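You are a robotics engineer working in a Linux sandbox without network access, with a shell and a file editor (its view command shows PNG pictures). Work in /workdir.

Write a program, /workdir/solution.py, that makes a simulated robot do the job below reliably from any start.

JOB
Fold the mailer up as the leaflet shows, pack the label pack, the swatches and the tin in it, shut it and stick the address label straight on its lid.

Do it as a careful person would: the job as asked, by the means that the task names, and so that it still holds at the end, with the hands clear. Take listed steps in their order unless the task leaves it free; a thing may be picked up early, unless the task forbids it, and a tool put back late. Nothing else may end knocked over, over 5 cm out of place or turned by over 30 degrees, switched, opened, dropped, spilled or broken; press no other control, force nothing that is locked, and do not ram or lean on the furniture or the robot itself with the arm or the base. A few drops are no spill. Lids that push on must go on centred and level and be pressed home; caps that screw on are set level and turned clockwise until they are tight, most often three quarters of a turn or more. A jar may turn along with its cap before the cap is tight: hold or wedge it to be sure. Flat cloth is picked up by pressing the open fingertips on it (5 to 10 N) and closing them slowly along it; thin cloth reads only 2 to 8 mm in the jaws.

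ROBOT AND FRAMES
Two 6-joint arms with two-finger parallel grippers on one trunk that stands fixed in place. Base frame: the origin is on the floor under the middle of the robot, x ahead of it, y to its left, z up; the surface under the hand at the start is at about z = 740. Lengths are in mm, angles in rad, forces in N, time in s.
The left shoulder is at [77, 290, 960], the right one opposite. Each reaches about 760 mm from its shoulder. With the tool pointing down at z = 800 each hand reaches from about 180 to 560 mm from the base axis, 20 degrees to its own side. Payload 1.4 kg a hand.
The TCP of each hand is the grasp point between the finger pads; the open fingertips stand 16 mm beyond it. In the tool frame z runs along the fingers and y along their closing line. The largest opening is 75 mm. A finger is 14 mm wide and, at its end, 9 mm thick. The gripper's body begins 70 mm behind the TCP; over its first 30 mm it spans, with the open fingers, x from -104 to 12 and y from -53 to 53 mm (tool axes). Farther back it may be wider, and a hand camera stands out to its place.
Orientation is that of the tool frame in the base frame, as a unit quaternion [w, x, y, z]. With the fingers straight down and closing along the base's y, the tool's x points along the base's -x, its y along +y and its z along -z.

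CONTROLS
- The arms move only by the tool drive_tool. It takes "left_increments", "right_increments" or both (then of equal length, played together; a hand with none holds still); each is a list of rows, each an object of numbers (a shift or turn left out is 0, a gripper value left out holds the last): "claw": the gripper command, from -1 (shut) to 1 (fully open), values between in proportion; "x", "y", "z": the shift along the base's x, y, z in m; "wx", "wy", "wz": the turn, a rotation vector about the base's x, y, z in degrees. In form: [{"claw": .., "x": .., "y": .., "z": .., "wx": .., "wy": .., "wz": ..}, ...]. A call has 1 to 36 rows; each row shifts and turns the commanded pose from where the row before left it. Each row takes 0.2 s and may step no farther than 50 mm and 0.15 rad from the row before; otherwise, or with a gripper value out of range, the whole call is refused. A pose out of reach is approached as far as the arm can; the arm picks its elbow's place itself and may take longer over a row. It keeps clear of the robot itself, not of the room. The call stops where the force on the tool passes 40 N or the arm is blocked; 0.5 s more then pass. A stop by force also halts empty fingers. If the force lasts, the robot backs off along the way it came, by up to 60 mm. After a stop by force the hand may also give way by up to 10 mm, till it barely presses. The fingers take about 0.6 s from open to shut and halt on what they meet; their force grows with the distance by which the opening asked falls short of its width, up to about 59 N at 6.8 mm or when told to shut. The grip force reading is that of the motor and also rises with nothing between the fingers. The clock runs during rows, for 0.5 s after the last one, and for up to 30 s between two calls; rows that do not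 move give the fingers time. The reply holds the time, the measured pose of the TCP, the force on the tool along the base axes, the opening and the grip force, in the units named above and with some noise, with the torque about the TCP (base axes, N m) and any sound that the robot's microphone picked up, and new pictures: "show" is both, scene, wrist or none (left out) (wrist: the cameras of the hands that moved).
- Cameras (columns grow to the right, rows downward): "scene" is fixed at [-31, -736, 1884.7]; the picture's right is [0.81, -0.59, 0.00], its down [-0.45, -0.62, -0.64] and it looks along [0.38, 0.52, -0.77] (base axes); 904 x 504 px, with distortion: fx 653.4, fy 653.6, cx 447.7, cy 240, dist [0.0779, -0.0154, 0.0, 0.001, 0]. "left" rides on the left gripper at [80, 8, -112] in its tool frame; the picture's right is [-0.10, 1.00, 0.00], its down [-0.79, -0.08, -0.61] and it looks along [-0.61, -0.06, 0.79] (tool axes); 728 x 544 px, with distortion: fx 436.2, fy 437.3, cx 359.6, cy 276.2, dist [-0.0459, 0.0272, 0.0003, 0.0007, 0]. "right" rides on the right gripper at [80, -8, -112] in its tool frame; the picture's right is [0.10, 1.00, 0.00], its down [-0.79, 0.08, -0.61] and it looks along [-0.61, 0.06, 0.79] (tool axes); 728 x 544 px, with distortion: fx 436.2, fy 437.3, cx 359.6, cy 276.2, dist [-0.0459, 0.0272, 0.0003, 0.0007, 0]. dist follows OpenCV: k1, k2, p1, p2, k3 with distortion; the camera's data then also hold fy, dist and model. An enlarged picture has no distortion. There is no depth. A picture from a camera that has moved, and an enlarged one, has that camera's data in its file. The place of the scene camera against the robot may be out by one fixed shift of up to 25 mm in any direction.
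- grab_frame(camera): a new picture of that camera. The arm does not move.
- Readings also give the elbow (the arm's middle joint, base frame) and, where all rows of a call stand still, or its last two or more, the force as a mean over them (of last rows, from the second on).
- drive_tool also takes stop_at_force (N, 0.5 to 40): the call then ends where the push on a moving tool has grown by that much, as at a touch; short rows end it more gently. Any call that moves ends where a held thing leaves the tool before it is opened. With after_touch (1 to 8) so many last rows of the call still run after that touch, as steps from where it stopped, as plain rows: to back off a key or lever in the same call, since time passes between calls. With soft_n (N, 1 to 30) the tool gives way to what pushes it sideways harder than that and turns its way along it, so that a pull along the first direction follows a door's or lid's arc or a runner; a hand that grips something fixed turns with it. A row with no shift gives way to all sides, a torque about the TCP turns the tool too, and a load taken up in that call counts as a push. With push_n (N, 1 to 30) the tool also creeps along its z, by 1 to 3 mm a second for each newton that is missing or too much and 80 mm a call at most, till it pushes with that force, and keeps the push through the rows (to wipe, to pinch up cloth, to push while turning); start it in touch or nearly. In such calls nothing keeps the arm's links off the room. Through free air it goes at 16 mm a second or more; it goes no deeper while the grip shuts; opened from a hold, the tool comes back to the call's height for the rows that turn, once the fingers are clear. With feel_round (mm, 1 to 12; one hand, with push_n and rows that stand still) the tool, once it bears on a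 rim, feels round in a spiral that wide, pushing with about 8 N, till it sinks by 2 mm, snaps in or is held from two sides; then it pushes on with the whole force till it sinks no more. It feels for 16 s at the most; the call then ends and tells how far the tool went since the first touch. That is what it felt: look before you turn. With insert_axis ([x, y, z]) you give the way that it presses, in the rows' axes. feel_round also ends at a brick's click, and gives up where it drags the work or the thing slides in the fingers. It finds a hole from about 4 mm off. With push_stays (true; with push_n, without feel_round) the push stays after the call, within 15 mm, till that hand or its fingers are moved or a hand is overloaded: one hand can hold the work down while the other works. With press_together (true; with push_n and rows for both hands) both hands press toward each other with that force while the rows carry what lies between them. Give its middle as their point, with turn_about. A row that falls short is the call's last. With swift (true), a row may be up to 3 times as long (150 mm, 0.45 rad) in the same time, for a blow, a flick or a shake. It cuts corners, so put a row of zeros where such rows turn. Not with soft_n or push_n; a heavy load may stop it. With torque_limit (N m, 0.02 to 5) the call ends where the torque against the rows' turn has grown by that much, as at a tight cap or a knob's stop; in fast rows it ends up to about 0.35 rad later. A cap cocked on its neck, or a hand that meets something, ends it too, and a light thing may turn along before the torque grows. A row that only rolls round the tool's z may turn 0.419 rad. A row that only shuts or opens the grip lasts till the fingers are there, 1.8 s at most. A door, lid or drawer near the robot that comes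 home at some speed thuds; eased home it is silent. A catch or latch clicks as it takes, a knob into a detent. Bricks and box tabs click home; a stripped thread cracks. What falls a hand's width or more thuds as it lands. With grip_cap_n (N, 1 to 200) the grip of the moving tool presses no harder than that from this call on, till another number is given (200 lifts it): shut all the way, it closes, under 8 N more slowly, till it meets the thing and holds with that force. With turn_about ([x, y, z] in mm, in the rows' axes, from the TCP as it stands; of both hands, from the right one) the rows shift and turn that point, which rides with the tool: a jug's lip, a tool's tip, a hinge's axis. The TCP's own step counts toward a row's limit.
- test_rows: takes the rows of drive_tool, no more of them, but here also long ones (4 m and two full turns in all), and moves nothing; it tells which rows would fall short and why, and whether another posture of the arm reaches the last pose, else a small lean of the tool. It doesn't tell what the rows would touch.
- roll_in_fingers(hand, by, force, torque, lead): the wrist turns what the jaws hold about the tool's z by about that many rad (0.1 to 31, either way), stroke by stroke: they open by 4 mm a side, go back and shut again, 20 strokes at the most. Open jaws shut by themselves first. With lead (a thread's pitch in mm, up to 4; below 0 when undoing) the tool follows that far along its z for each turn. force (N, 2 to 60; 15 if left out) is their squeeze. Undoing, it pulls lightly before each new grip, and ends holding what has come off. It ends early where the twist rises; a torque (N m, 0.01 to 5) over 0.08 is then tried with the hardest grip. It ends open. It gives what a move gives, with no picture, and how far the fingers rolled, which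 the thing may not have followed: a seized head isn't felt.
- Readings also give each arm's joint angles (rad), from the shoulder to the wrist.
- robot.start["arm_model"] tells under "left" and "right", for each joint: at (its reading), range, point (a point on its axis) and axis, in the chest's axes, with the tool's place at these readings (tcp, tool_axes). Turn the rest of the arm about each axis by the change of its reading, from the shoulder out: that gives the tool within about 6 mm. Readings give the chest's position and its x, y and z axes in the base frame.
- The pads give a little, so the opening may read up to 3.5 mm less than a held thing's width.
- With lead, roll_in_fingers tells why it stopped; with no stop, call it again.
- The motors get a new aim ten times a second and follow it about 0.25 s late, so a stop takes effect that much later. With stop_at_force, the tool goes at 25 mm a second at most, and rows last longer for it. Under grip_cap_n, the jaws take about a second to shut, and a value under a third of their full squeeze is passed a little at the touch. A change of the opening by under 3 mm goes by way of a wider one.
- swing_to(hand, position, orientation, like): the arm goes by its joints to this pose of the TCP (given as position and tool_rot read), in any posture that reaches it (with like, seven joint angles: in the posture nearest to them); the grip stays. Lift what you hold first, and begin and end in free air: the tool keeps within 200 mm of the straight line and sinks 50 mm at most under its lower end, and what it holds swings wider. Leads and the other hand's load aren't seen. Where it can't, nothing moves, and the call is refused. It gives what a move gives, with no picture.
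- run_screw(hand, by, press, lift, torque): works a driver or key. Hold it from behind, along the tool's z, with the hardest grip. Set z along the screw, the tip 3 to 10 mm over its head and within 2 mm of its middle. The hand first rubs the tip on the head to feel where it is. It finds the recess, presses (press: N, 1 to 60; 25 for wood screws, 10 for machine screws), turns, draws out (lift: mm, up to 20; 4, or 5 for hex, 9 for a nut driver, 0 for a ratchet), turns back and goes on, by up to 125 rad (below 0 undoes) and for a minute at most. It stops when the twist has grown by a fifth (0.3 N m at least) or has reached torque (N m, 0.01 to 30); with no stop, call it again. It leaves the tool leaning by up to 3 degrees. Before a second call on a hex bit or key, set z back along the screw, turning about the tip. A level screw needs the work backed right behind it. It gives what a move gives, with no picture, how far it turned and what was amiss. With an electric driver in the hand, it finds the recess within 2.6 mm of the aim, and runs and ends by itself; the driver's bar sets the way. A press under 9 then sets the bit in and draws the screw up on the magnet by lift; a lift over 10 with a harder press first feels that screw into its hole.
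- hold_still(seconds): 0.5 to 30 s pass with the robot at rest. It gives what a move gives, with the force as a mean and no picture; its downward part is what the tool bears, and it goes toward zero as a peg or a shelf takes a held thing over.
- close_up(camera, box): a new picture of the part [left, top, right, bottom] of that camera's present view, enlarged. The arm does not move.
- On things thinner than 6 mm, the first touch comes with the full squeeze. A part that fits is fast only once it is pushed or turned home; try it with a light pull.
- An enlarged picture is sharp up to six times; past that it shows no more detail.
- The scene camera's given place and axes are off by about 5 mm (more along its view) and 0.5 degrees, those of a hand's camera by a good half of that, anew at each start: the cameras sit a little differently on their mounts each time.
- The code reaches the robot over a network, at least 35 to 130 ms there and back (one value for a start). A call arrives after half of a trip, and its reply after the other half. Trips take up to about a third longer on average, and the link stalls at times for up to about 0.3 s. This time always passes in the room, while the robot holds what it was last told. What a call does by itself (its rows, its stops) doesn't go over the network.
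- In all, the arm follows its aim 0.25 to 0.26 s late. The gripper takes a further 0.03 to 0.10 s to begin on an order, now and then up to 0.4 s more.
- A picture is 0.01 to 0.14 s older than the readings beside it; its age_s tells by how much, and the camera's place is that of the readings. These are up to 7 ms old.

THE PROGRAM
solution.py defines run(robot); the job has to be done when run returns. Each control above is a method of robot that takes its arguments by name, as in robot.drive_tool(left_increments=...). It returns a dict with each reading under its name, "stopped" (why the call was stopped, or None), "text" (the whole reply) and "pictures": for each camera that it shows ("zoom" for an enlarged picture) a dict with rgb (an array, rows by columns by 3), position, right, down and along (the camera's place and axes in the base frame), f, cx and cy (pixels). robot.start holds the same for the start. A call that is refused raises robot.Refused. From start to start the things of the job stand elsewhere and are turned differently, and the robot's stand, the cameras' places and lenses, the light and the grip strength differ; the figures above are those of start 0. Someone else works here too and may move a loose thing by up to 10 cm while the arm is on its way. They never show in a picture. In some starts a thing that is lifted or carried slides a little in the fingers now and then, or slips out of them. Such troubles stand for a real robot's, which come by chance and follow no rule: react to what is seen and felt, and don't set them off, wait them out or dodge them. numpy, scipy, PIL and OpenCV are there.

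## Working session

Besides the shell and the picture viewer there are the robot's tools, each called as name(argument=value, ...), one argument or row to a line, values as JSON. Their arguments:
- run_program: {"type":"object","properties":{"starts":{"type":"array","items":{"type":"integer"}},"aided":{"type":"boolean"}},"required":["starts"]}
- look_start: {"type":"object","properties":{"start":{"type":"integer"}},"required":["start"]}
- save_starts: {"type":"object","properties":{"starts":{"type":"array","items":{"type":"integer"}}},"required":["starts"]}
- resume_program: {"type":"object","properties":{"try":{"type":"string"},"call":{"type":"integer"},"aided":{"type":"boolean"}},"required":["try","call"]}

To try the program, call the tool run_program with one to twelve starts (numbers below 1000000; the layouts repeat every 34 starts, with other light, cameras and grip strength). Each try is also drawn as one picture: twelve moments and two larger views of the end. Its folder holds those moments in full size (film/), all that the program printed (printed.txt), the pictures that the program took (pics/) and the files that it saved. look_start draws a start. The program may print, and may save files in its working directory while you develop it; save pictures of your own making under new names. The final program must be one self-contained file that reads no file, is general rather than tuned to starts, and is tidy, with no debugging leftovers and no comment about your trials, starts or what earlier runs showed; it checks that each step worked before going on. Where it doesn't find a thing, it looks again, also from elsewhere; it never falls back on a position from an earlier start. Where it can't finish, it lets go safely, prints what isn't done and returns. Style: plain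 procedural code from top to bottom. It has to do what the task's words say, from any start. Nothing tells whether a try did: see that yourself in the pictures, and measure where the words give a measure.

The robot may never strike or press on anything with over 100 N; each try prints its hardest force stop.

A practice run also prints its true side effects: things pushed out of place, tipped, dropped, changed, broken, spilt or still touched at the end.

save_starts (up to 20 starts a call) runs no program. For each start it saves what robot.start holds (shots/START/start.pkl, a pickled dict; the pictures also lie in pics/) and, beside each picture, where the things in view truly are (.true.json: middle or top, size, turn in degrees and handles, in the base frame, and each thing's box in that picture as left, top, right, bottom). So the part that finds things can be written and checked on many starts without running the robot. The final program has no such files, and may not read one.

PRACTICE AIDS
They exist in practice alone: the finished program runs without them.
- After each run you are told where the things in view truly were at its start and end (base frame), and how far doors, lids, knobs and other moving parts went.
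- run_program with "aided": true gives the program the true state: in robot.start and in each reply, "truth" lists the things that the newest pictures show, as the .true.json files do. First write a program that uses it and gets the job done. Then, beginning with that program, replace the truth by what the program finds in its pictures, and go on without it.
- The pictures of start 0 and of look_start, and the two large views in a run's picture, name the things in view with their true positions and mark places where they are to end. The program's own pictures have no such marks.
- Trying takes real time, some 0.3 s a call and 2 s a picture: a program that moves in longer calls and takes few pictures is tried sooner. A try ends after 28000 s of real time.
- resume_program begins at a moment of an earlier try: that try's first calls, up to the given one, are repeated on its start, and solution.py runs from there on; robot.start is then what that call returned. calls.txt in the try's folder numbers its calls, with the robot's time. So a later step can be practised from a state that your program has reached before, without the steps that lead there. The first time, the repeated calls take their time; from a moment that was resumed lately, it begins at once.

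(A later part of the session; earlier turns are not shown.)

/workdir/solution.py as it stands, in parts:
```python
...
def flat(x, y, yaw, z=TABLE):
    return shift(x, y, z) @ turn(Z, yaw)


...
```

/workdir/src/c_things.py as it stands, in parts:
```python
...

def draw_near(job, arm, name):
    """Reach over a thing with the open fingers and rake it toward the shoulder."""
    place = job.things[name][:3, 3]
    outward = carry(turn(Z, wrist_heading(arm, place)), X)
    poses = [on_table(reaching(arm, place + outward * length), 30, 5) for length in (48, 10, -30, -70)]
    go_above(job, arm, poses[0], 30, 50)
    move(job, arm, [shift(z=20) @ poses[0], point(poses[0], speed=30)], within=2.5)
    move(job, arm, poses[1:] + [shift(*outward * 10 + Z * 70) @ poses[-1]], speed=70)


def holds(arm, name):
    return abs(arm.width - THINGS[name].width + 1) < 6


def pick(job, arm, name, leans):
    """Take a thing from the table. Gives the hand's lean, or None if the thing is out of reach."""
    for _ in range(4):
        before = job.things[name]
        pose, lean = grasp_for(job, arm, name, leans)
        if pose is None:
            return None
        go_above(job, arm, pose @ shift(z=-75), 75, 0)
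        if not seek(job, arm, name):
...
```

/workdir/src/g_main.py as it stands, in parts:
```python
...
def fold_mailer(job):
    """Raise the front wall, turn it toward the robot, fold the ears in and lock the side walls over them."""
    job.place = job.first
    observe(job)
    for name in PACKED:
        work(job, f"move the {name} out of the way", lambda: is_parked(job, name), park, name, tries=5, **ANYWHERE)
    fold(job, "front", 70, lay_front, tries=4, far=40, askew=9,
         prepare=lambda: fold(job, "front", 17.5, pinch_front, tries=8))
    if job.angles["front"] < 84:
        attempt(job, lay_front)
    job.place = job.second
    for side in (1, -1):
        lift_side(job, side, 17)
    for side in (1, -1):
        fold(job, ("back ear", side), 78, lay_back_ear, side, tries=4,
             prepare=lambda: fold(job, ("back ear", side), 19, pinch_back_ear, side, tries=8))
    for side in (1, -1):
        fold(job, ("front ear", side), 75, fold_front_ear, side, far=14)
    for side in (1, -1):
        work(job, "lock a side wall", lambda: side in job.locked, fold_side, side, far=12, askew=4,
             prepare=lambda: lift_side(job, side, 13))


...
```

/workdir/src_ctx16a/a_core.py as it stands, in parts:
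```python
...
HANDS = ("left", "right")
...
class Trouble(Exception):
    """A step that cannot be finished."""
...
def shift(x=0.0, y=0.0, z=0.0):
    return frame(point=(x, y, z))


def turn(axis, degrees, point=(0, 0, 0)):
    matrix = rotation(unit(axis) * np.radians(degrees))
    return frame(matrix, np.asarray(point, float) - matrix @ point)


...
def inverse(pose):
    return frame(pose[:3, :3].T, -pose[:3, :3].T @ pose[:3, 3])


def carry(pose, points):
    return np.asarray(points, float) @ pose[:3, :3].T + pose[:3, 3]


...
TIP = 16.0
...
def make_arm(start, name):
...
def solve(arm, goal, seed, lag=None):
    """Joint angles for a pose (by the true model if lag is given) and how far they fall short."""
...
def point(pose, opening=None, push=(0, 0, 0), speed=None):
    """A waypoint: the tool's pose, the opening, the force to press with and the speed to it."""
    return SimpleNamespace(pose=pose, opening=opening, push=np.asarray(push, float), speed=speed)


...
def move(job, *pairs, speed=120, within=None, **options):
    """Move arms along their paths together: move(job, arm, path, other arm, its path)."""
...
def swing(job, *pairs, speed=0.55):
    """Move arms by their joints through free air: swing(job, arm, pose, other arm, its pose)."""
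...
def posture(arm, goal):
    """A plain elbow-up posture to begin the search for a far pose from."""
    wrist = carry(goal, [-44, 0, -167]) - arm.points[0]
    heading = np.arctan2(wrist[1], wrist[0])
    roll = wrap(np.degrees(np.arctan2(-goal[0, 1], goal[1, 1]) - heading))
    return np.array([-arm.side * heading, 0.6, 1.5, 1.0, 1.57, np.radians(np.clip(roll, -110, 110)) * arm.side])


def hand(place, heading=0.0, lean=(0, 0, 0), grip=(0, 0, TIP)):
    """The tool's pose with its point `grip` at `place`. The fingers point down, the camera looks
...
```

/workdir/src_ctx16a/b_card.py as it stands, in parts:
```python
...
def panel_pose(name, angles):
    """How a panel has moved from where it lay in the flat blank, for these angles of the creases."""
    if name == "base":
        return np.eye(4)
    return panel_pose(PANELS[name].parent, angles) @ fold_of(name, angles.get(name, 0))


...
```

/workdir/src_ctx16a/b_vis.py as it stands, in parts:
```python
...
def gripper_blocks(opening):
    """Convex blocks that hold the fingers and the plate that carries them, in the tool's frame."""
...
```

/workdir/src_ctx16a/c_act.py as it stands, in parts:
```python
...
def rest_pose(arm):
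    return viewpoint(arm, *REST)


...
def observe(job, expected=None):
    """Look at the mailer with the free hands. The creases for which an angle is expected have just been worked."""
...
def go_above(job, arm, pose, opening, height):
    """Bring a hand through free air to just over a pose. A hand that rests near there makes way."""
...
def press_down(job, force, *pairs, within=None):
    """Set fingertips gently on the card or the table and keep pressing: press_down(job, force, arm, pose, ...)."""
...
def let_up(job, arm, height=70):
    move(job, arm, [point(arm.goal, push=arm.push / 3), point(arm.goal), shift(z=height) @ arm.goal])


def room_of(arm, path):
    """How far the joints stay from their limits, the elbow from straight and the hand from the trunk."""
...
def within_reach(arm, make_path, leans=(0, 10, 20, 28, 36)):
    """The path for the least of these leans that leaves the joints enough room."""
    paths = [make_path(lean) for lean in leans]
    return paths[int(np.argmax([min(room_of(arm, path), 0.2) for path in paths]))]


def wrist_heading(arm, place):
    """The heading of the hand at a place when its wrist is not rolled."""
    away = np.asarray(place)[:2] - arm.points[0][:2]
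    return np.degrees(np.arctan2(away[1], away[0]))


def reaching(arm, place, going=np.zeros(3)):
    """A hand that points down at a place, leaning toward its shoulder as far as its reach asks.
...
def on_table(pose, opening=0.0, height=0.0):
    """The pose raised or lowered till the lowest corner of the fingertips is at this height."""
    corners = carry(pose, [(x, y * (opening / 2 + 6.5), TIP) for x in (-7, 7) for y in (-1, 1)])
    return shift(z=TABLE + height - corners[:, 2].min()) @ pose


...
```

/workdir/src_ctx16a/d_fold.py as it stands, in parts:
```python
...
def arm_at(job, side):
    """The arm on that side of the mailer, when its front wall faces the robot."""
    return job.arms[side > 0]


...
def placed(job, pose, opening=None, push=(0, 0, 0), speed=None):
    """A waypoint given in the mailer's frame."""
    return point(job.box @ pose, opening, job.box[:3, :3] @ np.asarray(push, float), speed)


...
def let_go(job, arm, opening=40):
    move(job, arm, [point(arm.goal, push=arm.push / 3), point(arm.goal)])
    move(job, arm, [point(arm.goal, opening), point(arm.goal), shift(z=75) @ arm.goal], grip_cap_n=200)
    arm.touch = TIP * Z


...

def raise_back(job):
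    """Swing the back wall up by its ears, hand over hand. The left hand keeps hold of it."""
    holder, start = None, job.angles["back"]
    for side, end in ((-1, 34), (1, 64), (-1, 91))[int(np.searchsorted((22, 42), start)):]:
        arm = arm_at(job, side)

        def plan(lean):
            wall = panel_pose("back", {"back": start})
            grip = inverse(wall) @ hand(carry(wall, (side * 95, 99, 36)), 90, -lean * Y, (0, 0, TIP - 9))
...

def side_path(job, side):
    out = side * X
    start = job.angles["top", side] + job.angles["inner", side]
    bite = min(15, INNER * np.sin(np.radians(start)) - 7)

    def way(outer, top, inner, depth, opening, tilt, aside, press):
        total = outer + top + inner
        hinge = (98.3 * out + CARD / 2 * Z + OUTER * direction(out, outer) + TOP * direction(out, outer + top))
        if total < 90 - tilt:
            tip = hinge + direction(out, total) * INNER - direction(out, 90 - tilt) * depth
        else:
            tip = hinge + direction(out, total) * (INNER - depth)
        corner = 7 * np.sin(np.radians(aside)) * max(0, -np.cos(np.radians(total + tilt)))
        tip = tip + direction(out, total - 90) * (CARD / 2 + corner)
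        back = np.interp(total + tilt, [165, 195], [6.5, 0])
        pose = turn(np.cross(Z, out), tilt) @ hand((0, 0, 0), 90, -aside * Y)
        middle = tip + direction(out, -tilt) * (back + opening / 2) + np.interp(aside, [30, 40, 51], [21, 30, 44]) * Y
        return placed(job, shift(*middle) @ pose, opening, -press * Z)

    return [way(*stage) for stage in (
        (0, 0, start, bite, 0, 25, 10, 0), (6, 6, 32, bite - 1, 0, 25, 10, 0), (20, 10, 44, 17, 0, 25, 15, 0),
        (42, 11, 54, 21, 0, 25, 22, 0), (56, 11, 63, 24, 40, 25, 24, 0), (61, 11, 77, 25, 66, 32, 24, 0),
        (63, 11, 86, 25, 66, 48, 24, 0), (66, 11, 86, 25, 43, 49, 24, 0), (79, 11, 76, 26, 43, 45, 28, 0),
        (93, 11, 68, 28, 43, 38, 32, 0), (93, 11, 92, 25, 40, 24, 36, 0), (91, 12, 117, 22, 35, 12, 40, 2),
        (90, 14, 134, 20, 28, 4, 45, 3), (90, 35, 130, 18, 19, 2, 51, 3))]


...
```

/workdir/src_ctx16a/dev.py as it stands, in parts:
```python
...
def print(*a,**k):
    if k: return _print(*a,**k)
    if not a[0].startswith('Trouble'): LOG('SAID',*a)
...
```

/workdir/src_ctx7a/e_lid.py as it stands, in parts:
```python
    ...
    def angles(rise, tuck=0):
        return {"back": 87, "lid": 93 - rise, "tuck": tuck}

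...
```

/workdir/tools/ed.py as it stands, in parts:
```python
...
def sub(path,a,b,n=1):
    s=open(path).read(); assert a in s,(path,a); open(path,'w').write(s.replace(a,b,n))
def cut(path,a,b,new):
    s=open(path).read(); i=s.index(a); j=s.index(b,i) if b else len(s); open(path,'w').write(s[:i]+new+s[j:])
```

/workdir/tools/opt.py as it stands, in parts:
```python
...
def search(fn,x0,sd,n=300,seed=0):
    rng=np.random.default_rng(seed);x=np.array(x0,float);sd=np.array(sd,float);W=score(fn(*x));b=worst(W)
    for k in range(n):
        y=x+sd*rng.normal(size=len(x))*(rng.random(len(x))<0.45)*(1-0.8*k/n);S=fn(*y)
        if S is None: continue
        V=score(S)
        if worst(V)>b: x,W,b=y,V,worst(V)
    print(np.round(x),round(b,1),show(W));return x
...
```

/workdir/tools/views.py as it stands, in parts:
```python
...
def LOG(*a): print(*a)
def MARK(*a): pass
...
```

View /workdir/runs/099_start42/film.png

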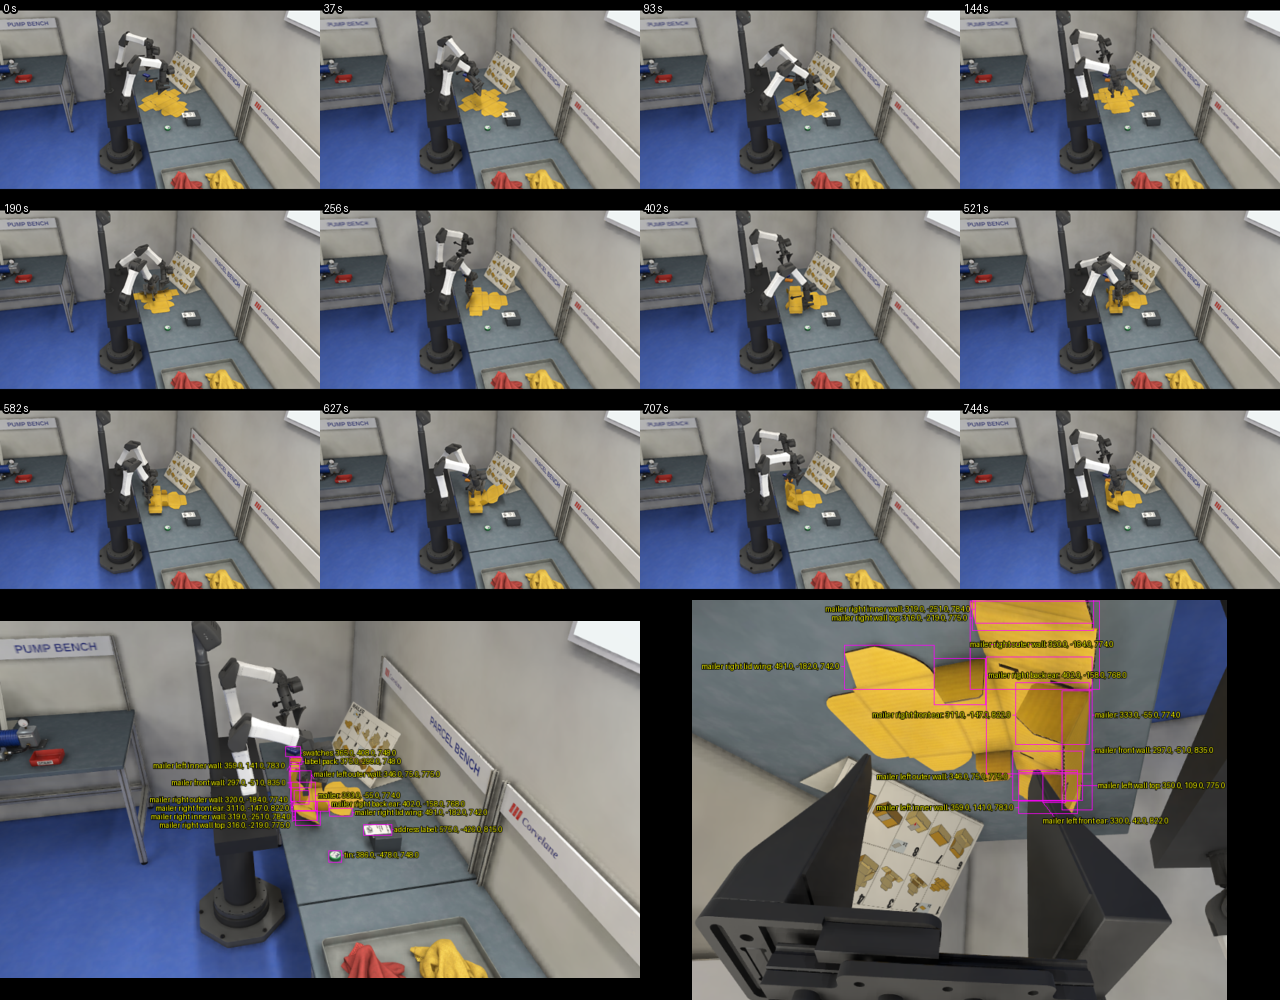

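```bash
cd /workdir; for k in 34 64 91; do echo "== $k"; grep -H "\] $k  [lr]:" runs/09[5-9]*/log.txt | grep -v "r:.*r:\|l:.*r:" | sed -E 's/runs.0(..)_start([0-9]+).*err\[([^]]*)\] F\[([^]]*)\] (w[0-9]+).* B.([0-9]+).*/\2:[\3]\6/; s/ +/ /g' | grep -v "^runs" | tr '\n' ' ' | cut -c1-1100; echo; done; ./sl 099_start54 46 98 200; ./sl 099_start108 395 620 170 | grep -v "==>" | grep "floor\|\] in \|truly\|pressed\|\] 0 \|\] 20 \|\] 34 "
```

```text
== 34
68:[-1.2 -5.7 -2.1]32 68:[-2.9 22.2 20.5]86 68:[2.5 6.2 5.5]84 68:[ 4.1 3.9 -0.9]84 71:[-4.2 -8.5 -3.9]32 71:[ 2.2 -1.8 0.8]84 73:[-1.4 -6.5 -2.8]33 73:[ 0.9 -0.8 2.1]84 76:[-3.1 -6. -3.9]33 76:[ 2.2 -1.1 2.6]84 81:[-1.8 -8.9 -3.4]31 81:[1.3 0.4 2.5]84 82:[-1.2 -5. -0.2]32 82:[ 1.8 -4.4 1.2]84 85:[-2.8 -7.5 -2.7]32 85:[ 1.8 -5.3 -0. ]87 41:[-1.1 -5.6 -1.4]32 41:[ 1.4 -4.3 1.9]84 52:[ -5.6 -10.4 -6.2]31 52:[ 2.3 -1.3 2. ]86 53:[-1.2 -6.6 -2.8]32 55:[-4.1 -7.8 -2.4]32 55:[2.9 1. 4.2]84 57:[-2. -7.3 -3.4]32 57:[2.8 2.6 3.9]86 58:[-0.7 -1.4 3.4]32 58:[ 1. -3.3 0.8]84 61:[-4. -9.9 -5.6]32 61:[1.2 1.7 3.4]84 61:[ 5.3 -1.2 -6.8]84 61:[ 5.9 -1.1 -6.6]84 62:[-1. -5.4 -2.7]32 62:[ 2.5 -1.7 1.4]84 63:[-1.4 -6.4 -2.2]31 66:[-0. -0.7 -0.3]33 66:[ 2. -2.6 0.9]87 67:[-2.5 -7. -3. ]32 67:[ 2.6 -2.6 4.2]84 110:[-2.4 -6.3 -1.7]33 110:[ 2.7 -0.9 2.4]84 55:[-5.3 -8.2 -5.2]32 55:[ 2.1 -3.1 1.6]84 67:[-2.9 -7.9 -2.6]32 67:[ 1.9 -0. 4.3]84 67:[ 5.8 -4.7 -6.4]83 69:[-0.6 -1.7 2.4]32 69:[ 0.6 -1.4 2. ]84 77:[ -5.5 -12.5 -2.6]32 77:[0.8 2.1 3.5]86 108:[-1.8 -3.8 -0.1]32 108:[ 3.8 -2.8 0.7]84 132:[ -2.2 -15.5 

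== 64
68:[-0.7 -1.4 1.2]65 71:[ 1.9 -11.5 2.2]63 73:[ 0.7 -3.8 0.9]66 76:[-0.9 -4.4 0.2]65 81:[-1.6 -3.3 4.3]63 82:[ 1.6 -10.9 0.5]63 85:[ 0.4 -6.3 1.9]64 41:[ 0.2 -8.5 0.2]64 52:[ 5. -14.4 -0.1]62 53:[-0.9 -3.2 -0. ]65 55:[-0. -7.8 2.4]63 57:[ 0.3 -7.7 2. ]63 58:[ 1.9 -5.4 0.8]63 61:[-0.2 -7.3 3.3]64 62:[ 1.5 -7.5 0.3]64 63:[-0.8 -2. 0.8]64 66:[ 1.7 -8. -0.4]64 67:[ 0.9 -7.5 0.2]64 110:[ 1. -9.9 1.8]64 55:[ 2. -11.1 0.5]63 67:[-0.1 -7.3 2.9]64 69:[ 1.2 -5.7 -1.2]65 77:[-2.5 -3.9 7.6]64 108:[ 1.1 -7. 0.8]63 132:[ 4.1 -8.9 7.2]63 38:[-1.4 -6. 7.7]62 42:[ 0.2 -6.7 0.2]65 46:[-0.2 -5.7 0.1]65 49:[-1.1 -3.5 1.8]66 56:[ 2.8 -10.1 -3.1]63 

== 91
68:[0.4 1.1 2.5]92 71:[-1. -5.5 4.6]92 73:[ 0.8 -0.3 5.5]92 76:[-1.3 -3.4 1.8]92 81:[-0.4 -5.8 0.3]92 82:[ 1.9 -4.7 3.8]92 85:[-0.8 -3.8 1.3]92 41:[ 0.8 -3. 2.4]92 52:[ 3.1 -6.1 10.6]92 53:[ 0.2 -4.9 2.6]92 55:[-0.4 -3.1 1.6]92 57:[ 1.4 -3.4 4. ]92 58:[ 1.1 -1.8 2.8]92 61:[-0.6 -5.1 5.1]92 62:[ 1.1 -3.1 1.6]92 63:[ 0.7 -2.1 1.9]92 66:[ 1.7 -0.9 3.1]92 67:[ 0.7 -4.4 1.6]92 110:[ 0.7 -5.8 1.7]92 55:[-0.9 -7.6 3.2]92 67:[-1. -4.3 1.4]92 69:[ 1.1 -3.9 2.6]92 77:[-1.5 -4.3 2.1]92 108:[ 1.1 -4. 1.5]92 132:[ 3.2 -4.5 5.5]92 38:[-0.5 -5.9 5.4]92 42:[ -7.9 -17.7 -8.7]53 46:[-2. -3.3 -0.2]92 49:[-1.1 -4. 2.8]92 56:[ 1. -3.9 3.5]92 

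[46 63s] survey 20 edge 300 first [385.  35.] 0 0 second [385.  80.] -100 [2, 3, 4, 2]
[50 87s] ==> (419,111,-90) sh1.00
[64 112s] park tin [746.  -18.3] [ 352. -280.] None
[64 112s] TROUBLE park ('tin',) the right hand cannot reach [730. -25. 807.]
[71 123s] ==> (419,110,-90) sh1.00
[71 123s] park tin [746.  -18.3] [ 352. -280.] None
[71 123s] TROUBLE park ('tin',) the right hand cannot reach [729. -34. 814.]
[77 153s] ==> (419,111,-90) sh1.00 fe-:15!-0
[77 153s] park tin [746.  -18.3] [ 352. -280.] None
[77 153s] TROUBLE park ('tin',) the right hand cannot reach [729. -35. 814.]
[83 184s] ==> (418,110,-90) sh0.98 fe-:27!-0
[83 184s] park tin [746.  -18.3] [ 352. -280.] None
[83 184s] TROUBLE park ('tin',) the right hand cannot reach [729. -35. 814.]
[89 215s] ==> (418,111,-90) sh1.00 fe-:26!-0 t+:6!0 i+:-5!0
[89 215s] park tin [746.  -18.3] [ 352. -280.] None
[89 215s] TROUBLE park ('tin',) the right hand cannot reach [729. -35. 814.]
[95 249s] ==> (420,110,-90) sh1.00 fe-:26!-0 t-:4!0 i-:-5!0 t+:5!0 i+:-5!0
[95 249s] SAID Giving up: could not move the tin out of the way. Not done: fold the mailer, pack it, shut it, stick the address label on.
[98 276s] END  box=[418, 111, 741],-90,t0
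[466 815s] floor  l:tip[-39.8  -4.4   8.7] err[ 0.2 -3.4 -1. ] F[ 0.2 -1.6  4.3] w44 F=90 B=84 lW~-1 rW~-1 box=[388, 8, 741],-89,t0
[470 819s] in  l:tip[-41.3  11.6  11.4] err[ 0.7 -2.4 -1.3] F[ 1.3  1.2 -0.1] w44 F=90 B=84 lW=-1 rW~-1 box=[387, 10, 741],-91,t0
[473 822s]    truly True [-38.2   8.3  11. ]
[495 853s] floor  l:tip[19.6 -4.4 10.8] err[-2.4 -3.4  1.1] F[-0.5 -2.8  4.8] w41 F=90 B=84 lW~-1 rW=-1 box=[387, 11, 741],-91,t0
[499 857s] in  l:tip[ 3.8 12.2 11.2] err[ 2.8 -1.8 -1.4] F[ 3.4  1.  -0.6] w41 F=90 B=84 lW~-1 rW=-1 box=[387, 11, 741],-91,t0
[502 860s]    truly True [ 2.8 10.1 11. ]
[520 887s] floor  r:tip[51.4 -2.6  7.7] err[-1.6 -1.6  1.2] F[-0.9 -0.2  5.2] w47 F=90 B=84 L=-2 lW~-1 rW=-1 box=[387, 11, 741],-91,t0
[524 891s] in  r:tip[52.6  0.7  9.3] err[-0.4 -4.3 -0.2] F[ 2.7 -3.4  1.4] w47 F=88 B=84 L=-2 lW~-1 rW=-1 box=[390, 10, 742],-90,t0
[527 894s]    truly True [50. -5. 11.]
[588 985s] in  l:tip[-95.6  45.9 139.9] err[-3.3 -0.1 -2.6] F[-5.3 -3.1 -1.2] w27 r:tip[ 95.7  45.5 140.8] err[ 3.4 -0.5 -1.8] F[ 5.  -3.3 -0.6] w28 F~88 B~84 L=-1 T=96 l
[611 1015s] 34  r:tip[ 10.3 -19.7 111.6] err[ 3.8 -2.8  0.7] F[-1.3 -0.   3.7] w26 F=89 B=84 L=62 T=124 lW=88 rW=88 box=[381, 5, 741],-89,t0
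[613 1017s] 20  r:tip[ 10.4 -25.9  87.9] err[ 3.9  0.3 -3.3] F[ 0.  -0.3  5. ] w26 F=89 B=84 L=78 T=124 lW=89 rW=89 box=[384, 5, 741],-89,t0
[615 1020s] 0  r:tip[  8.  -34.9  66.7] err[ 1.5 11.  -1.6] F[ 1.4 -1.7  3.2] w54 F=89 B=84 L=95 T=97 lW=89 rW=89 box=[383, 5, 741],-89,t0
[617 1022s] pressed  r:tip[  9.9 -35.2  61.4] err[ 3.4 10.7 -4. ] F[-1.7 -2.3 14.7] w54 F=89 B=84 L=98 T=97 lW~89 rW=89 box=[383, 5, 741],-89,t0
```

```bash
cd /workdir; ./sl 099_start108 618 730 175; python3 -W ignore - <<'E'
exec(open('/workdir/tools/views.py').read())
st=pickle.load(open('runs/099_start54/start.pkl','rb'))
a=make_arm(st,'right'); print(a.limits.round(2), a.points[0])
for lean in (44,50,56,62,68,74,80):
    out=[]
    for r in range(660,790,5):
        p=a.points[0]*[1,1,0]+carry(turn(Z,22),r*X)
        pose=on_table(hand(p,22,carry(turn(Z,22),-lean*X)),0,17)
        q,short=solve(a,pose,posture(a,pose))
        if short<1: out.append((r,q.round(2)))
    r,q=out[-1]; 
    lows=min(carry(pose,np.vstack(gripper_blocks(0)))[:,2]); cam=carry(pose,(82,0,-120))[2]
    print(lean,r,q,[ (r,q[2]) for r,q in out[-5:]],'low',round(lows-740),'cam',round(cam-740))
E
```

```text
[623 1037s] ==> (378,-6,-90) sh0.81 OFF[ 3.7 -0.2] 0.5 t0 front:81!89 lid:97!88 tuck:92!97 w-:84!89
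[635 1058s] ==> (434,-11,-74) sh0.91 OFF[2.6 0.7] -0.2 t0 lid:75 tuck:98 w-:84!88
[641 1068s] label fit 1.0 [0.5 0.7 0.4]
[641 1068s] label vs truth [-2.7  4.3  0.4] 0.2
[654 1084s] gripped  r:tip[397.7 -32.6  89.5] err[ 0.6  1.9 14.2] F[-1.7 -1.3  2. ] w0 F=89 B~84 L=75 T=97 lW=88 rW=88 box=[438, -1, 741],-72,t0
[668 1101s]    ~ 2.87 times; it has an f, cx and cy of its own
[668 1101s] hangs 1.0 [-4.1 55.4 21.6] -0.6
[668 1101s]    label-goal [  1.7  11.9 133. ] -1.0 [101. 165.]
[673 1107s] down  r:tip[ 22.3 -27.8 101.9] err[1.2 1.6 5.2] F[-0.8 -0.1  3.2] w0 F=89 B=84 L=82 T=97 lW=89 rW=89 box=[442, 1, 741],-72,t0
[673 1107s]    label-goal [ 4.7 -1.7 86. ] -1.0 [ 68. 103.]
[687 1134s] peeled under [  6.6 -68.5 -15.5] upper [  6.3 -32.7 -20.6] F [-1.1  4.5  0.7]
[688 1136s] free under [  1.6 -66.1  65.7] upper [  1.5 -30.2  61. ] F [ 0.2 -0.5 -0.5]
[688 1136s]    label-goal [ 4.7 -1.7 86. ] -1.0 [ 68. 103.]
[692 1144s] ==> (431,-11,-72) sh0.81 lid:96 tuck:77!97
[700 1155s] final label 0.91 [ 3.7 -0.6  2.3] 0.1
[700 1155s]    label-goal [ 6.1 -4.2 65. ] -1.0 [64. 66.]
[704 1159s] ==> (431,-11,-72) sh0.79 tuck:77!97
[717 1183s] ==> (421,-19,-72) sh0.84 OFF[ 2.7 -0.9] 0.4 t0 lid:87 tuck:82!97 i-:96!101
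[725 1193s] final label 0.95 [ 3.3 -0.4  1.4] 1.2
[725 1193s]    label-goal [ 5.9 -4.7 68. ] 0.0 [66. 69.]
[729 1197s] ==> (421,-19,-72) sh0.83 OFF[ 2.5 -0.8] 0.5 t0 lid:88 tuck:82!97 i-:96!101
[729 1197s] SAID The mailer is folded, packed, shut and labelled.
[730 1197s] END F=89 B=91 L=87 T=97 lW=88 rW=89 box=[426, -9, 741],-71,t0
[[-2.6  3. ]
 [-1.5  2.1]
 [ 0.   3. ]
 [-1.5  1.5]
 [ 0.   3.1]
 [-2.1  2.1]] [  60.  -300.   919.1]
44 680 [0.4 1.4 0.4 0.5 1.6 0. ] [(660, np.float64(0.83)), (665, np.float64(0.76)), (670, np.float64(0.68)), (675, np.float64(0.58)), (680, np.float64(0.44))] low 17 cam 63
50 705 [0.4 1.6 0.2 0.5 1.6 0. ] [(685, np.float64(0.79)), (690, np.float64(0.71)), (695, np.float64(0.62)), (700, np.float64(0.5)), (705, np.float64(0.2))] low 17 cam 47
56 720 [0.4 1.5 0.5 0.2 1.6 0. ] [(700, np.float64(0.85)), (705, np.float64(0.78)), (710, np.float64(0.71)), (715, np.float64(0.61)), (720, np.float64(0.49))] low 17 cam 31
62 740 [0.4 1.6 0.3 0.1 1.6 0. ] [(720, np.float64(0.81)), (725, np.float64(0.73)), (730, np.float64(0.64)), (735, np.float64(0.53)), (740, np.float64(0.33))] low 17 cam 15
68 750 [ 0.4  1.6  0.5 -0.1  1.6  0. ] [(730, np.float64(0.85)), (735, np.float64(0.78)), (740, np.float64(0.71)), (745, np.float64(0.61)), (750, np.float64(0.49))] low 17 cam -2
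74 760 [ 0.4  1.6  0.5 -0.2  1.6  0. ] [(740, np.float64(0.84)), (745, np.float64(0.78)), (750, np.float64(0.7)), (755, np.float64(0.61)), (760, np.float64(0.48))] low 17 cam -18
80 770 [ 0.4  1.8  0.3 -0.3  1.6  0. ] [(750, np.float64(0.79)), (755, np.float64(0.71)), (760, np.float64(0.62)), (765, np.float64(0.5)), (770, np.float64(0.28))] low 17 cam -33
```

```bash
cd /workdir; python3 - <<'E'
import glob,re
for f in sorted(glob.glob('runs/09[5-9]*/log.txt')):
    L=open(f).read().splitlines()
    i=[k for k,l in enumerate(L) if '] pressed' in l]
    if not i: continue
    g=lambda l,k:(re.search(rf' {k}[=~](-?\d+)',l) or [0,'?'])[1]
    o=f[5:-8]+' '
    d=[l for l in L if '] depth' in l]; o+='depth '+(d[-1].split()[-1] if d else '')
    for l in L[i[0]:]:
        m=re.search(r'\] (pressed|gripped|down|END) ',l)
        if m: o+=f" | {m[1][:4]} {g(l,'B')}+{g(l,'L')} T{g(l,'T')}"
    print(o)
E
```

```text
095_start71 depth 25.2 | pres 84+98 T86 | grip 84+93 T86 | down 84+92 T86 | END 89+93 T87
095_start73 depth 23.3 | pres 84+98 T87 | grip 84+91 T88 | down 84+90 T88 | END 89+93 T86
095_start76 depth 41.9 | pres 85+95 T93 | grip 85+87 T91 | down 85+89 T91 | END 89+93 T92
095_start81 depth 28.8 | pres 84+98 T82 | grip 84+97 T82 | down 84+97 T82 | END 84+98 T81
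095_start82 depth 24.0 | pres 84+99 T80 | grip 84+98 T80 | down 84+98 T80 | END 85+97 T82
095_start85 depth 29.3 | pres 87+95 T84 | grip 87+95 T84 | down 87+95 T84 | END 87+96 T84
096_start41 depth 32.7 | pres 84+98 T86 | grip 84+93 T86 | down 84+93 T86 | END 89+94 T86
096_start52 depth 43.5 | pres 86+97 T95 | grip 86+79 T96 | down 86+82 T96 | END 90+93 T94
096_start55 depth 20.1 | pres 84+90 T98 | grip 84+70 T98 | down 84+75 T98 | END 88+75 T98
096_start57 depth 26.8 | pres 86+96 T90 | grip 86+88 T91 | down 86+88 T91 | END 90+92 T95
096_start58 depth 22.2 | pres 84+98 T85 | grip 84+93 T86 | down 84+93 T86 | END 85+97 T83
096_start61 depth 23.8 | pres 84+95 T88 | pres 84+98 T88 | pres 84+98 T88 | grip 84+85 T88 | down 84+87 T88 | END 87+96 T88
096_start62 depth 22.5 | pres 84+99 T81 | grip 84+98 T81 | down 84+98 T81 | END 83+99 T80
096_start66 depth 28.0 | pres 87+96 T84 | grip 87+95 T84 | down 87+95 T84 | END 84+99 T80
096_start67 depth 30.5 | pres 83+91 T87 | grip 83+91 T88 | down 83+90 T88 | END 85+89 T89
098_start110 depth 23.1 | pres 84+91 T90 | grip 84+87 T90 | down 84+87 T90 | END 91+84 T95
098_start55 depth 32.6 | pres 85+98 T95 | grip 85+79 T95 | down 85+82 T95 | END 91+91 T95
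098_start67 depth 25.6 | pres 84+98 T96 | grip 84+76 T96 | down 84+80 T96 | pres 83+99 T94 | END 84+98 T95
098_start69 depth 26.4 | pres 84+98 T82 | grip 84+96 T82 | down 84+96 T82 | END 87+95 T84
098_start77 depth 26.4 | pres 86+96 T91 | grip 86+87 T92 | down 86+87 T92 | END 91+92 T91
099_start108 depth 26.0 | pres 84+98 T97 | grip 84+75 T97 | down 84+82 T97 | END 91+87 T97
099_start132 depth 24.2 | pres 84+98 T91 | grip 84+86 T91 | down 84+86 T91 | END 91+91 T91
099_start38 depth 24.8 | pres 84+95 T97 | pres 85+98 T97 | grip 85+77 T97 | down 85+83 T97 | END 91+92 T97
099_start46 depth 28.3 | pres 84+99 T93 | grip 84+81 T94 | down 84+84 T93 | END 91+92 T94
099_start49 depth 24.1 | pres 84+98 T83 | grip 84+95 T84 | down 84+95 T84 | END 88+95 T85
099_start56 depth 36.2 | pres 84+98 T93 | grip 84+82 T93 | down 84+85 T93 | END 91+92 T93
```

```bash
cd /workdir; python3 -W ignore - <<'E'
exec(open('/workdir/tools/views.py').read())
st=pickle.load(open('runs/099_start54/start.pkl','rb'))
for nm,hd in(('right',22),('left',-10)):
  a=make_arm(st,nm)
  for lean in (50,54,58,62):
    out=[]
    for r in range(660,790,5):
        o=carry(turn(Z,hd),X)
        p=a.points[0]*[1,1,0]+o*r
        pose=on_table(hand(p,hd-90*a.side,-lean*o),0,17)
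        q,short=solve(a,pose,posture(a,pose))
        if short<1: out.append((r,q.round(2),pose))
    r,q,pose=out[-1]
    lows=np.sort(carry(pose,np.vstack(gripper_blocks(0)[1::2]+gripper_blocks(0)[4:]))[:,2])[0]; cam=carry(pose,(82,0,-120))[2]
    print(nm,lean,r,q,[ (r,float(q[2])) for r,q,_ in out[-4:]],'low',round(lows-740),'cam',round(cam-740),'wrist',round(carry(pose,(-44,0,-167))[2]-740))
E
grep -n "^THINGS" -A8 src/b_wthings.py
```

```text
right 50 730 [ 0.5  1.6  0.2  0.4  1.6 -1.5] [(715, 0.72), (720, 0.63), (725, 0.51), (730, 0.24)] low 34 cam 109 wrist 140
right 54 740 [ 0.5  1.7  0.2  0.3  1.6 -1.5] [(725, 0.72), (730, 0.63), (735, 0.51), (740, 0.24)] low 28 cam 102 wrist 130
right 58 745 [ 0.5  1.6  0.5  0.1  1.6 -1.5] [(730, 0.77), (735, 0.69), (740, 0.6), (745, 0.46)] low 22 cam 95 wrist 119
right 62 755 [ 0.5  1.7  0.3  0.1  1.6 -1.5] [(740, 0.72), (745, 0.63), (750, 0.52), (755, 0.29)] low 16 cam 87 wrist 109
left 50 730 [ 0.2  1.6  0.2  0.4  1.6 -1.5] [(715, 0.72), (720, 0.63), (725, 0.51), (730, 0.24)] low 34 cam 109 wrist 140
left 54 740 [ 0.2  1.7  0.2  0.3  1.6 -1.5] [(725, 0.72), (730, 0.63), (735, 0.51), (740, 0.24)] low 28 cam 102 wrist 130
left 58 745 [ 0.2  1.6  0.5  0.1  1.6 -1.5] [(730, 0.77), (735, 0.69), (740, 0.6), (745, 0.46)] low 22 cam 95 wrist 119
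left 62 755 [ 0.2  1.7  0.3  0.1  1.6 -1.5] [(740, 0.72), (745, 0.63), (750, 0.52), (755, 0.29)] low 16 cam 87 wrist 109
6:THINGS = {
7-    "label pack": SimpleNamespace(
8-        corners=(CUBE + Z / 2) * (80, 45, 16), width=45, height=TABLE,
9-        levels=[("warm", 0.25), ("orange", 0.12)]
10-        + [("pale", level) for level in (-0.44, -0.41, -0.38, -0.35, -0.32, -0.27, -0.22)]),
11-    "swatches": SimpleNamespace(
12-        corners=(CUBE + Z / 2) * (75, 42, 17), width=42, height=TABLE,
13-        levels=[("blue", level) for level in (-0.1, 0.08, 0.2, 0.32)]),
14-    "tin": SimpleNamespace(
```

```bash
cd /workdir/src; python3 - <<'E'
exec(open('/workdir/tools/ed.py').read())
cut('d_fold.py','def raise_back(job):','def side_path','''def turn_back(job, side, start, end, holder):
    """One hand takes a back ear over from the holder and turns the wall on by it. Tells if it has the ear."""
    arm = arm_at(job, side)

    def plan(lean):
        wall = panel_pose("back", {"back": start})
        grip = inverse(wall) @ hand(carry(wall, (side * 95, 99, 36)), 90, -lean * Y, (0, 0, TIP - 9))
        poses = [panel_pose("back", {"back": angle}) @ grip for angle in np.linspace(start, end, 4)]
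        return [placed(job, shift(z=55) @ poses[0])] + [placed(job, pose, push=-7 * Z) for pose in poses]

    path = within_reach(arm, plan, (13, 17, 21, 25, 30, 35))
    go_above(job, arm, path[1].pose, 45, 55)
    move(job, arm, point(path[1].pose, speed=60), within=2)
    move(job, arm, point(path[1].pose, 0), grip_cap_n=200)
    move(job, arm, point(path[1].pose, push=-4 * Z))
    if arm.width < 0.8:
        let_go(job, arm)
        return False
    if holder:
        let_go(job, holder)
        swing(job, holder, rest_pose(holder))
    move(job, arm, path[2:], speed=110)
    MARK(job,end,arm)
    return True


def raise_back(job):
    """Swing the back wall up hand over hand: let go half way, it would tip the mailer over.
    The left hand keeps hold of it."""
    holder, angle = None, job.angles["back"]
    side = 1 if 22 < angle <= 42 else -1
    for _ in range(8):
        end = 91 if side < 0 and angle > 42 else max(49 + 15 * side, angle + 4)
        if turn_back(job, side, angle, end, holder):
            holder, angle, side = arm_at(job, side), end - 3, -side
            if end < 91:
                continue
            move(job, holder, point(holder.goal, push=-10 * Z))
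        observe(job, {"back": angle})
        angle = job.angles["back"]
        if angle > 80 and side > 0:
            return
        LOG('back again',round(angle))
        if holder:
            holder.goal = holder.pose
    raise Trouble("the back wall did not come up")


''')
cut('c_things.py','def draw_near','def holds','''def draw_near(job, arm, name):
    """Rake a thing toward the shoulder with the open fingers. Too far off for that, it is dragged by its top."""
    place = job.things[name][:3, 3]
    heading, distance = wrist_heading(arm, place), np.linalg.norm((place - arm.points[0])[:2])
    outward = carry(turn(Z, heading), X)
    if distance < 615:
        poses = [on_table(reaching(arm, place + outward * length), 30, 5) for length in (48, 10, -30, -70)]
        go_above(job, arm, poses[0], 30, 50)
        move(job, arm, [shift(z=20) @ poses[0], point(poses[0], speed=30)], within=2.5)
        move(job, arm, poses[1:] + [shift(*outward * 10 + Z * 70) @ poses[-1]], speed=70)
    else:
        poses = [on_table(hand(place + outward * length, heading - arm.side * 90, -60 * outward), 0, 17)
                 for length in np.linspace(min(0, 740 - distance), -100, 4)]
        go_above(job, arm, poses[0], 0, 50)
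        press_down(job, 4, arm, poses[0], within=3)
        MARK(job,'on top',arm)
        move(job, arm, [point(pose, push=-4 * Z - 2 * outward) for pose in poses], speed=60)
        MARK(job,'dragged',arm)
        let_up(job, arm)


''')
sub('g_main.py','park, name, tries=5','park, name, tries=7')
E
cd ..; ./mk; cat > /tmp/t2.py <<'E'
exec(open('/workdir/tools/views.py').read())
st=pickle.load(open('runs/099_start54/start.pkl','rb'))
for nm in HANDS:
  a=make_arm(st,nm)
  for hd in (-40,-15,10,35):
    o=carry(turn(Z,hd*-a.side),X); res=[]
    for d in (616,650,700,742,765):
        place=a.points[0]*[1,1,0]+o*d
        poses=[on_table(hand(place+o*l,hd*-a.side-a.side*90,-60*o),0,17) for l in np.linspace(min(0,740-d),-100,4)]
        res.append(round(room_of(a,[shift(z=50)@poses[0]]+[point(p,push=-4*Z) for p in poses]+[shift(z=70)@poses[-1]]),2))
    poses=[on_table(reaching(a,a.points[0]*[1,1,0]+o*(615+48)),30,5)]
    print(nm,hd,res,'rake',round(room_of(a,poses),2))
E
python3 -W ignore /tmp/t2.py; python3 - <<'E'
import pickle,shutil
shutil.copy('/workdir/runs/099_start54/job.pkl','/workdir/v/job20.pkl'); shutil.copy('/workdir/runs/099_start42/job.pkl','/workdir/v/job8.pkl')
E
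./dr 20 8
```

```text
left -40 [np.float64(0.54), np.float64(0.53), np.float64(0.5), np.float64(0.03), np.float64(0.03)] rake 0.16
left -15 [np.float64(0.54), np.float64(0.53), np.float64(0.5), np.float64(0.03), np.float64(0.03)] rake 0.16
left 10 [np.float64(0.54), np.float64(0.53), np.float64(0.5), np.float64(0.03), np.float64(0.03)] rake 0.16
left 35 [np.float64(0.54), np.float64(0.53), np.float64(0.5), np.float64(0.03), np.float64(0.03)] rake 0.16
right -40 [np.float64(0.54), np.float64(0.53), np.float64(0.5), np.float64(0.03), np.float64(0.03)] rake 0.16
right -15 [np.float64(0.54), np.float64(0.53), np.float64(0.5), np.float64(0.03), np.float64(0.03)] rake 0.16
right 10 [np.float64(0.54), np.float64(0.53), np.float64(0.5), np.float64(0.03), np.float64(0.03)] rake 0.16
right 35 [np.float64(0.54), np.float64(0.53), np.float64(0.5), np.float64(0.03), np.float64(0.03)] rake 0.16
# 20
[11 10s] !! _fm/fold_mailer/park hands 327  table 88 LIMIT right j3 0.06
# 8
[172 261s] !! _fm/fold_mailer/fold_front_ear hands 77  table 45 TRUNK right 9
```

```bash
cd /workdir; sed -n 68,84p src/dev.py; cat >> solution.py <<'E'

_ob2=observe; ONCE=[1]
def observe(job,expected=None):
    _ob2(job,expected)
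    if expected=={'back':88} and ONCE:
        ONCE.pop(); job.angles['back']=53; job.box=flat(335,-55,-100); LOG('!! injected')
E
./dr 8; grep -n "back again\|\] 34\|\] 64\|\] 91" /tmp/dry8/log.txt | cut -c1-100 | head; ./mk
```

```text
        t=T[TN[k]]['now'] if TN[k] in seen else None; off=t is not None and abs(t-angles[k])>4
        if off or k in(expected or {}) and (len(expected)<9 or abs(angles[k]-job.angles[k])>4): o+=f' {short(k)}:{angles[k]:.0f}'+(f'!{t:.0f}' if off else '')
    LOG(o)
_ob=observe
def observe(job,expected=None):
    global TAG
    TAG=('observe',expected or {},dict(job.angles),job.box.copy())
    if not DRY: _ob(job,expected); TAG=''; return
    free=[a for a in job.arms if not a.push.any()]
    for a in free: a.opening=75
    look_from(job,REST,*free); job.angles.update(expected or {})
    if job.angles['front']==0 and getattr(job,'dry',0): job.box=job.first
_sb=slide_blank
def slide_blank(job,*a,**k): job.dry=1; _sb(job,*a,**k)
_sl=see_label
def see_label(job):
    global TAG,fit_label
# 8
[172 261s] !! _fm/fold_mailer/fold_front_ear hands 77  table 45 TRUNK right 9
[223 340s] !! injected
3:[223 340s] back again 53
```

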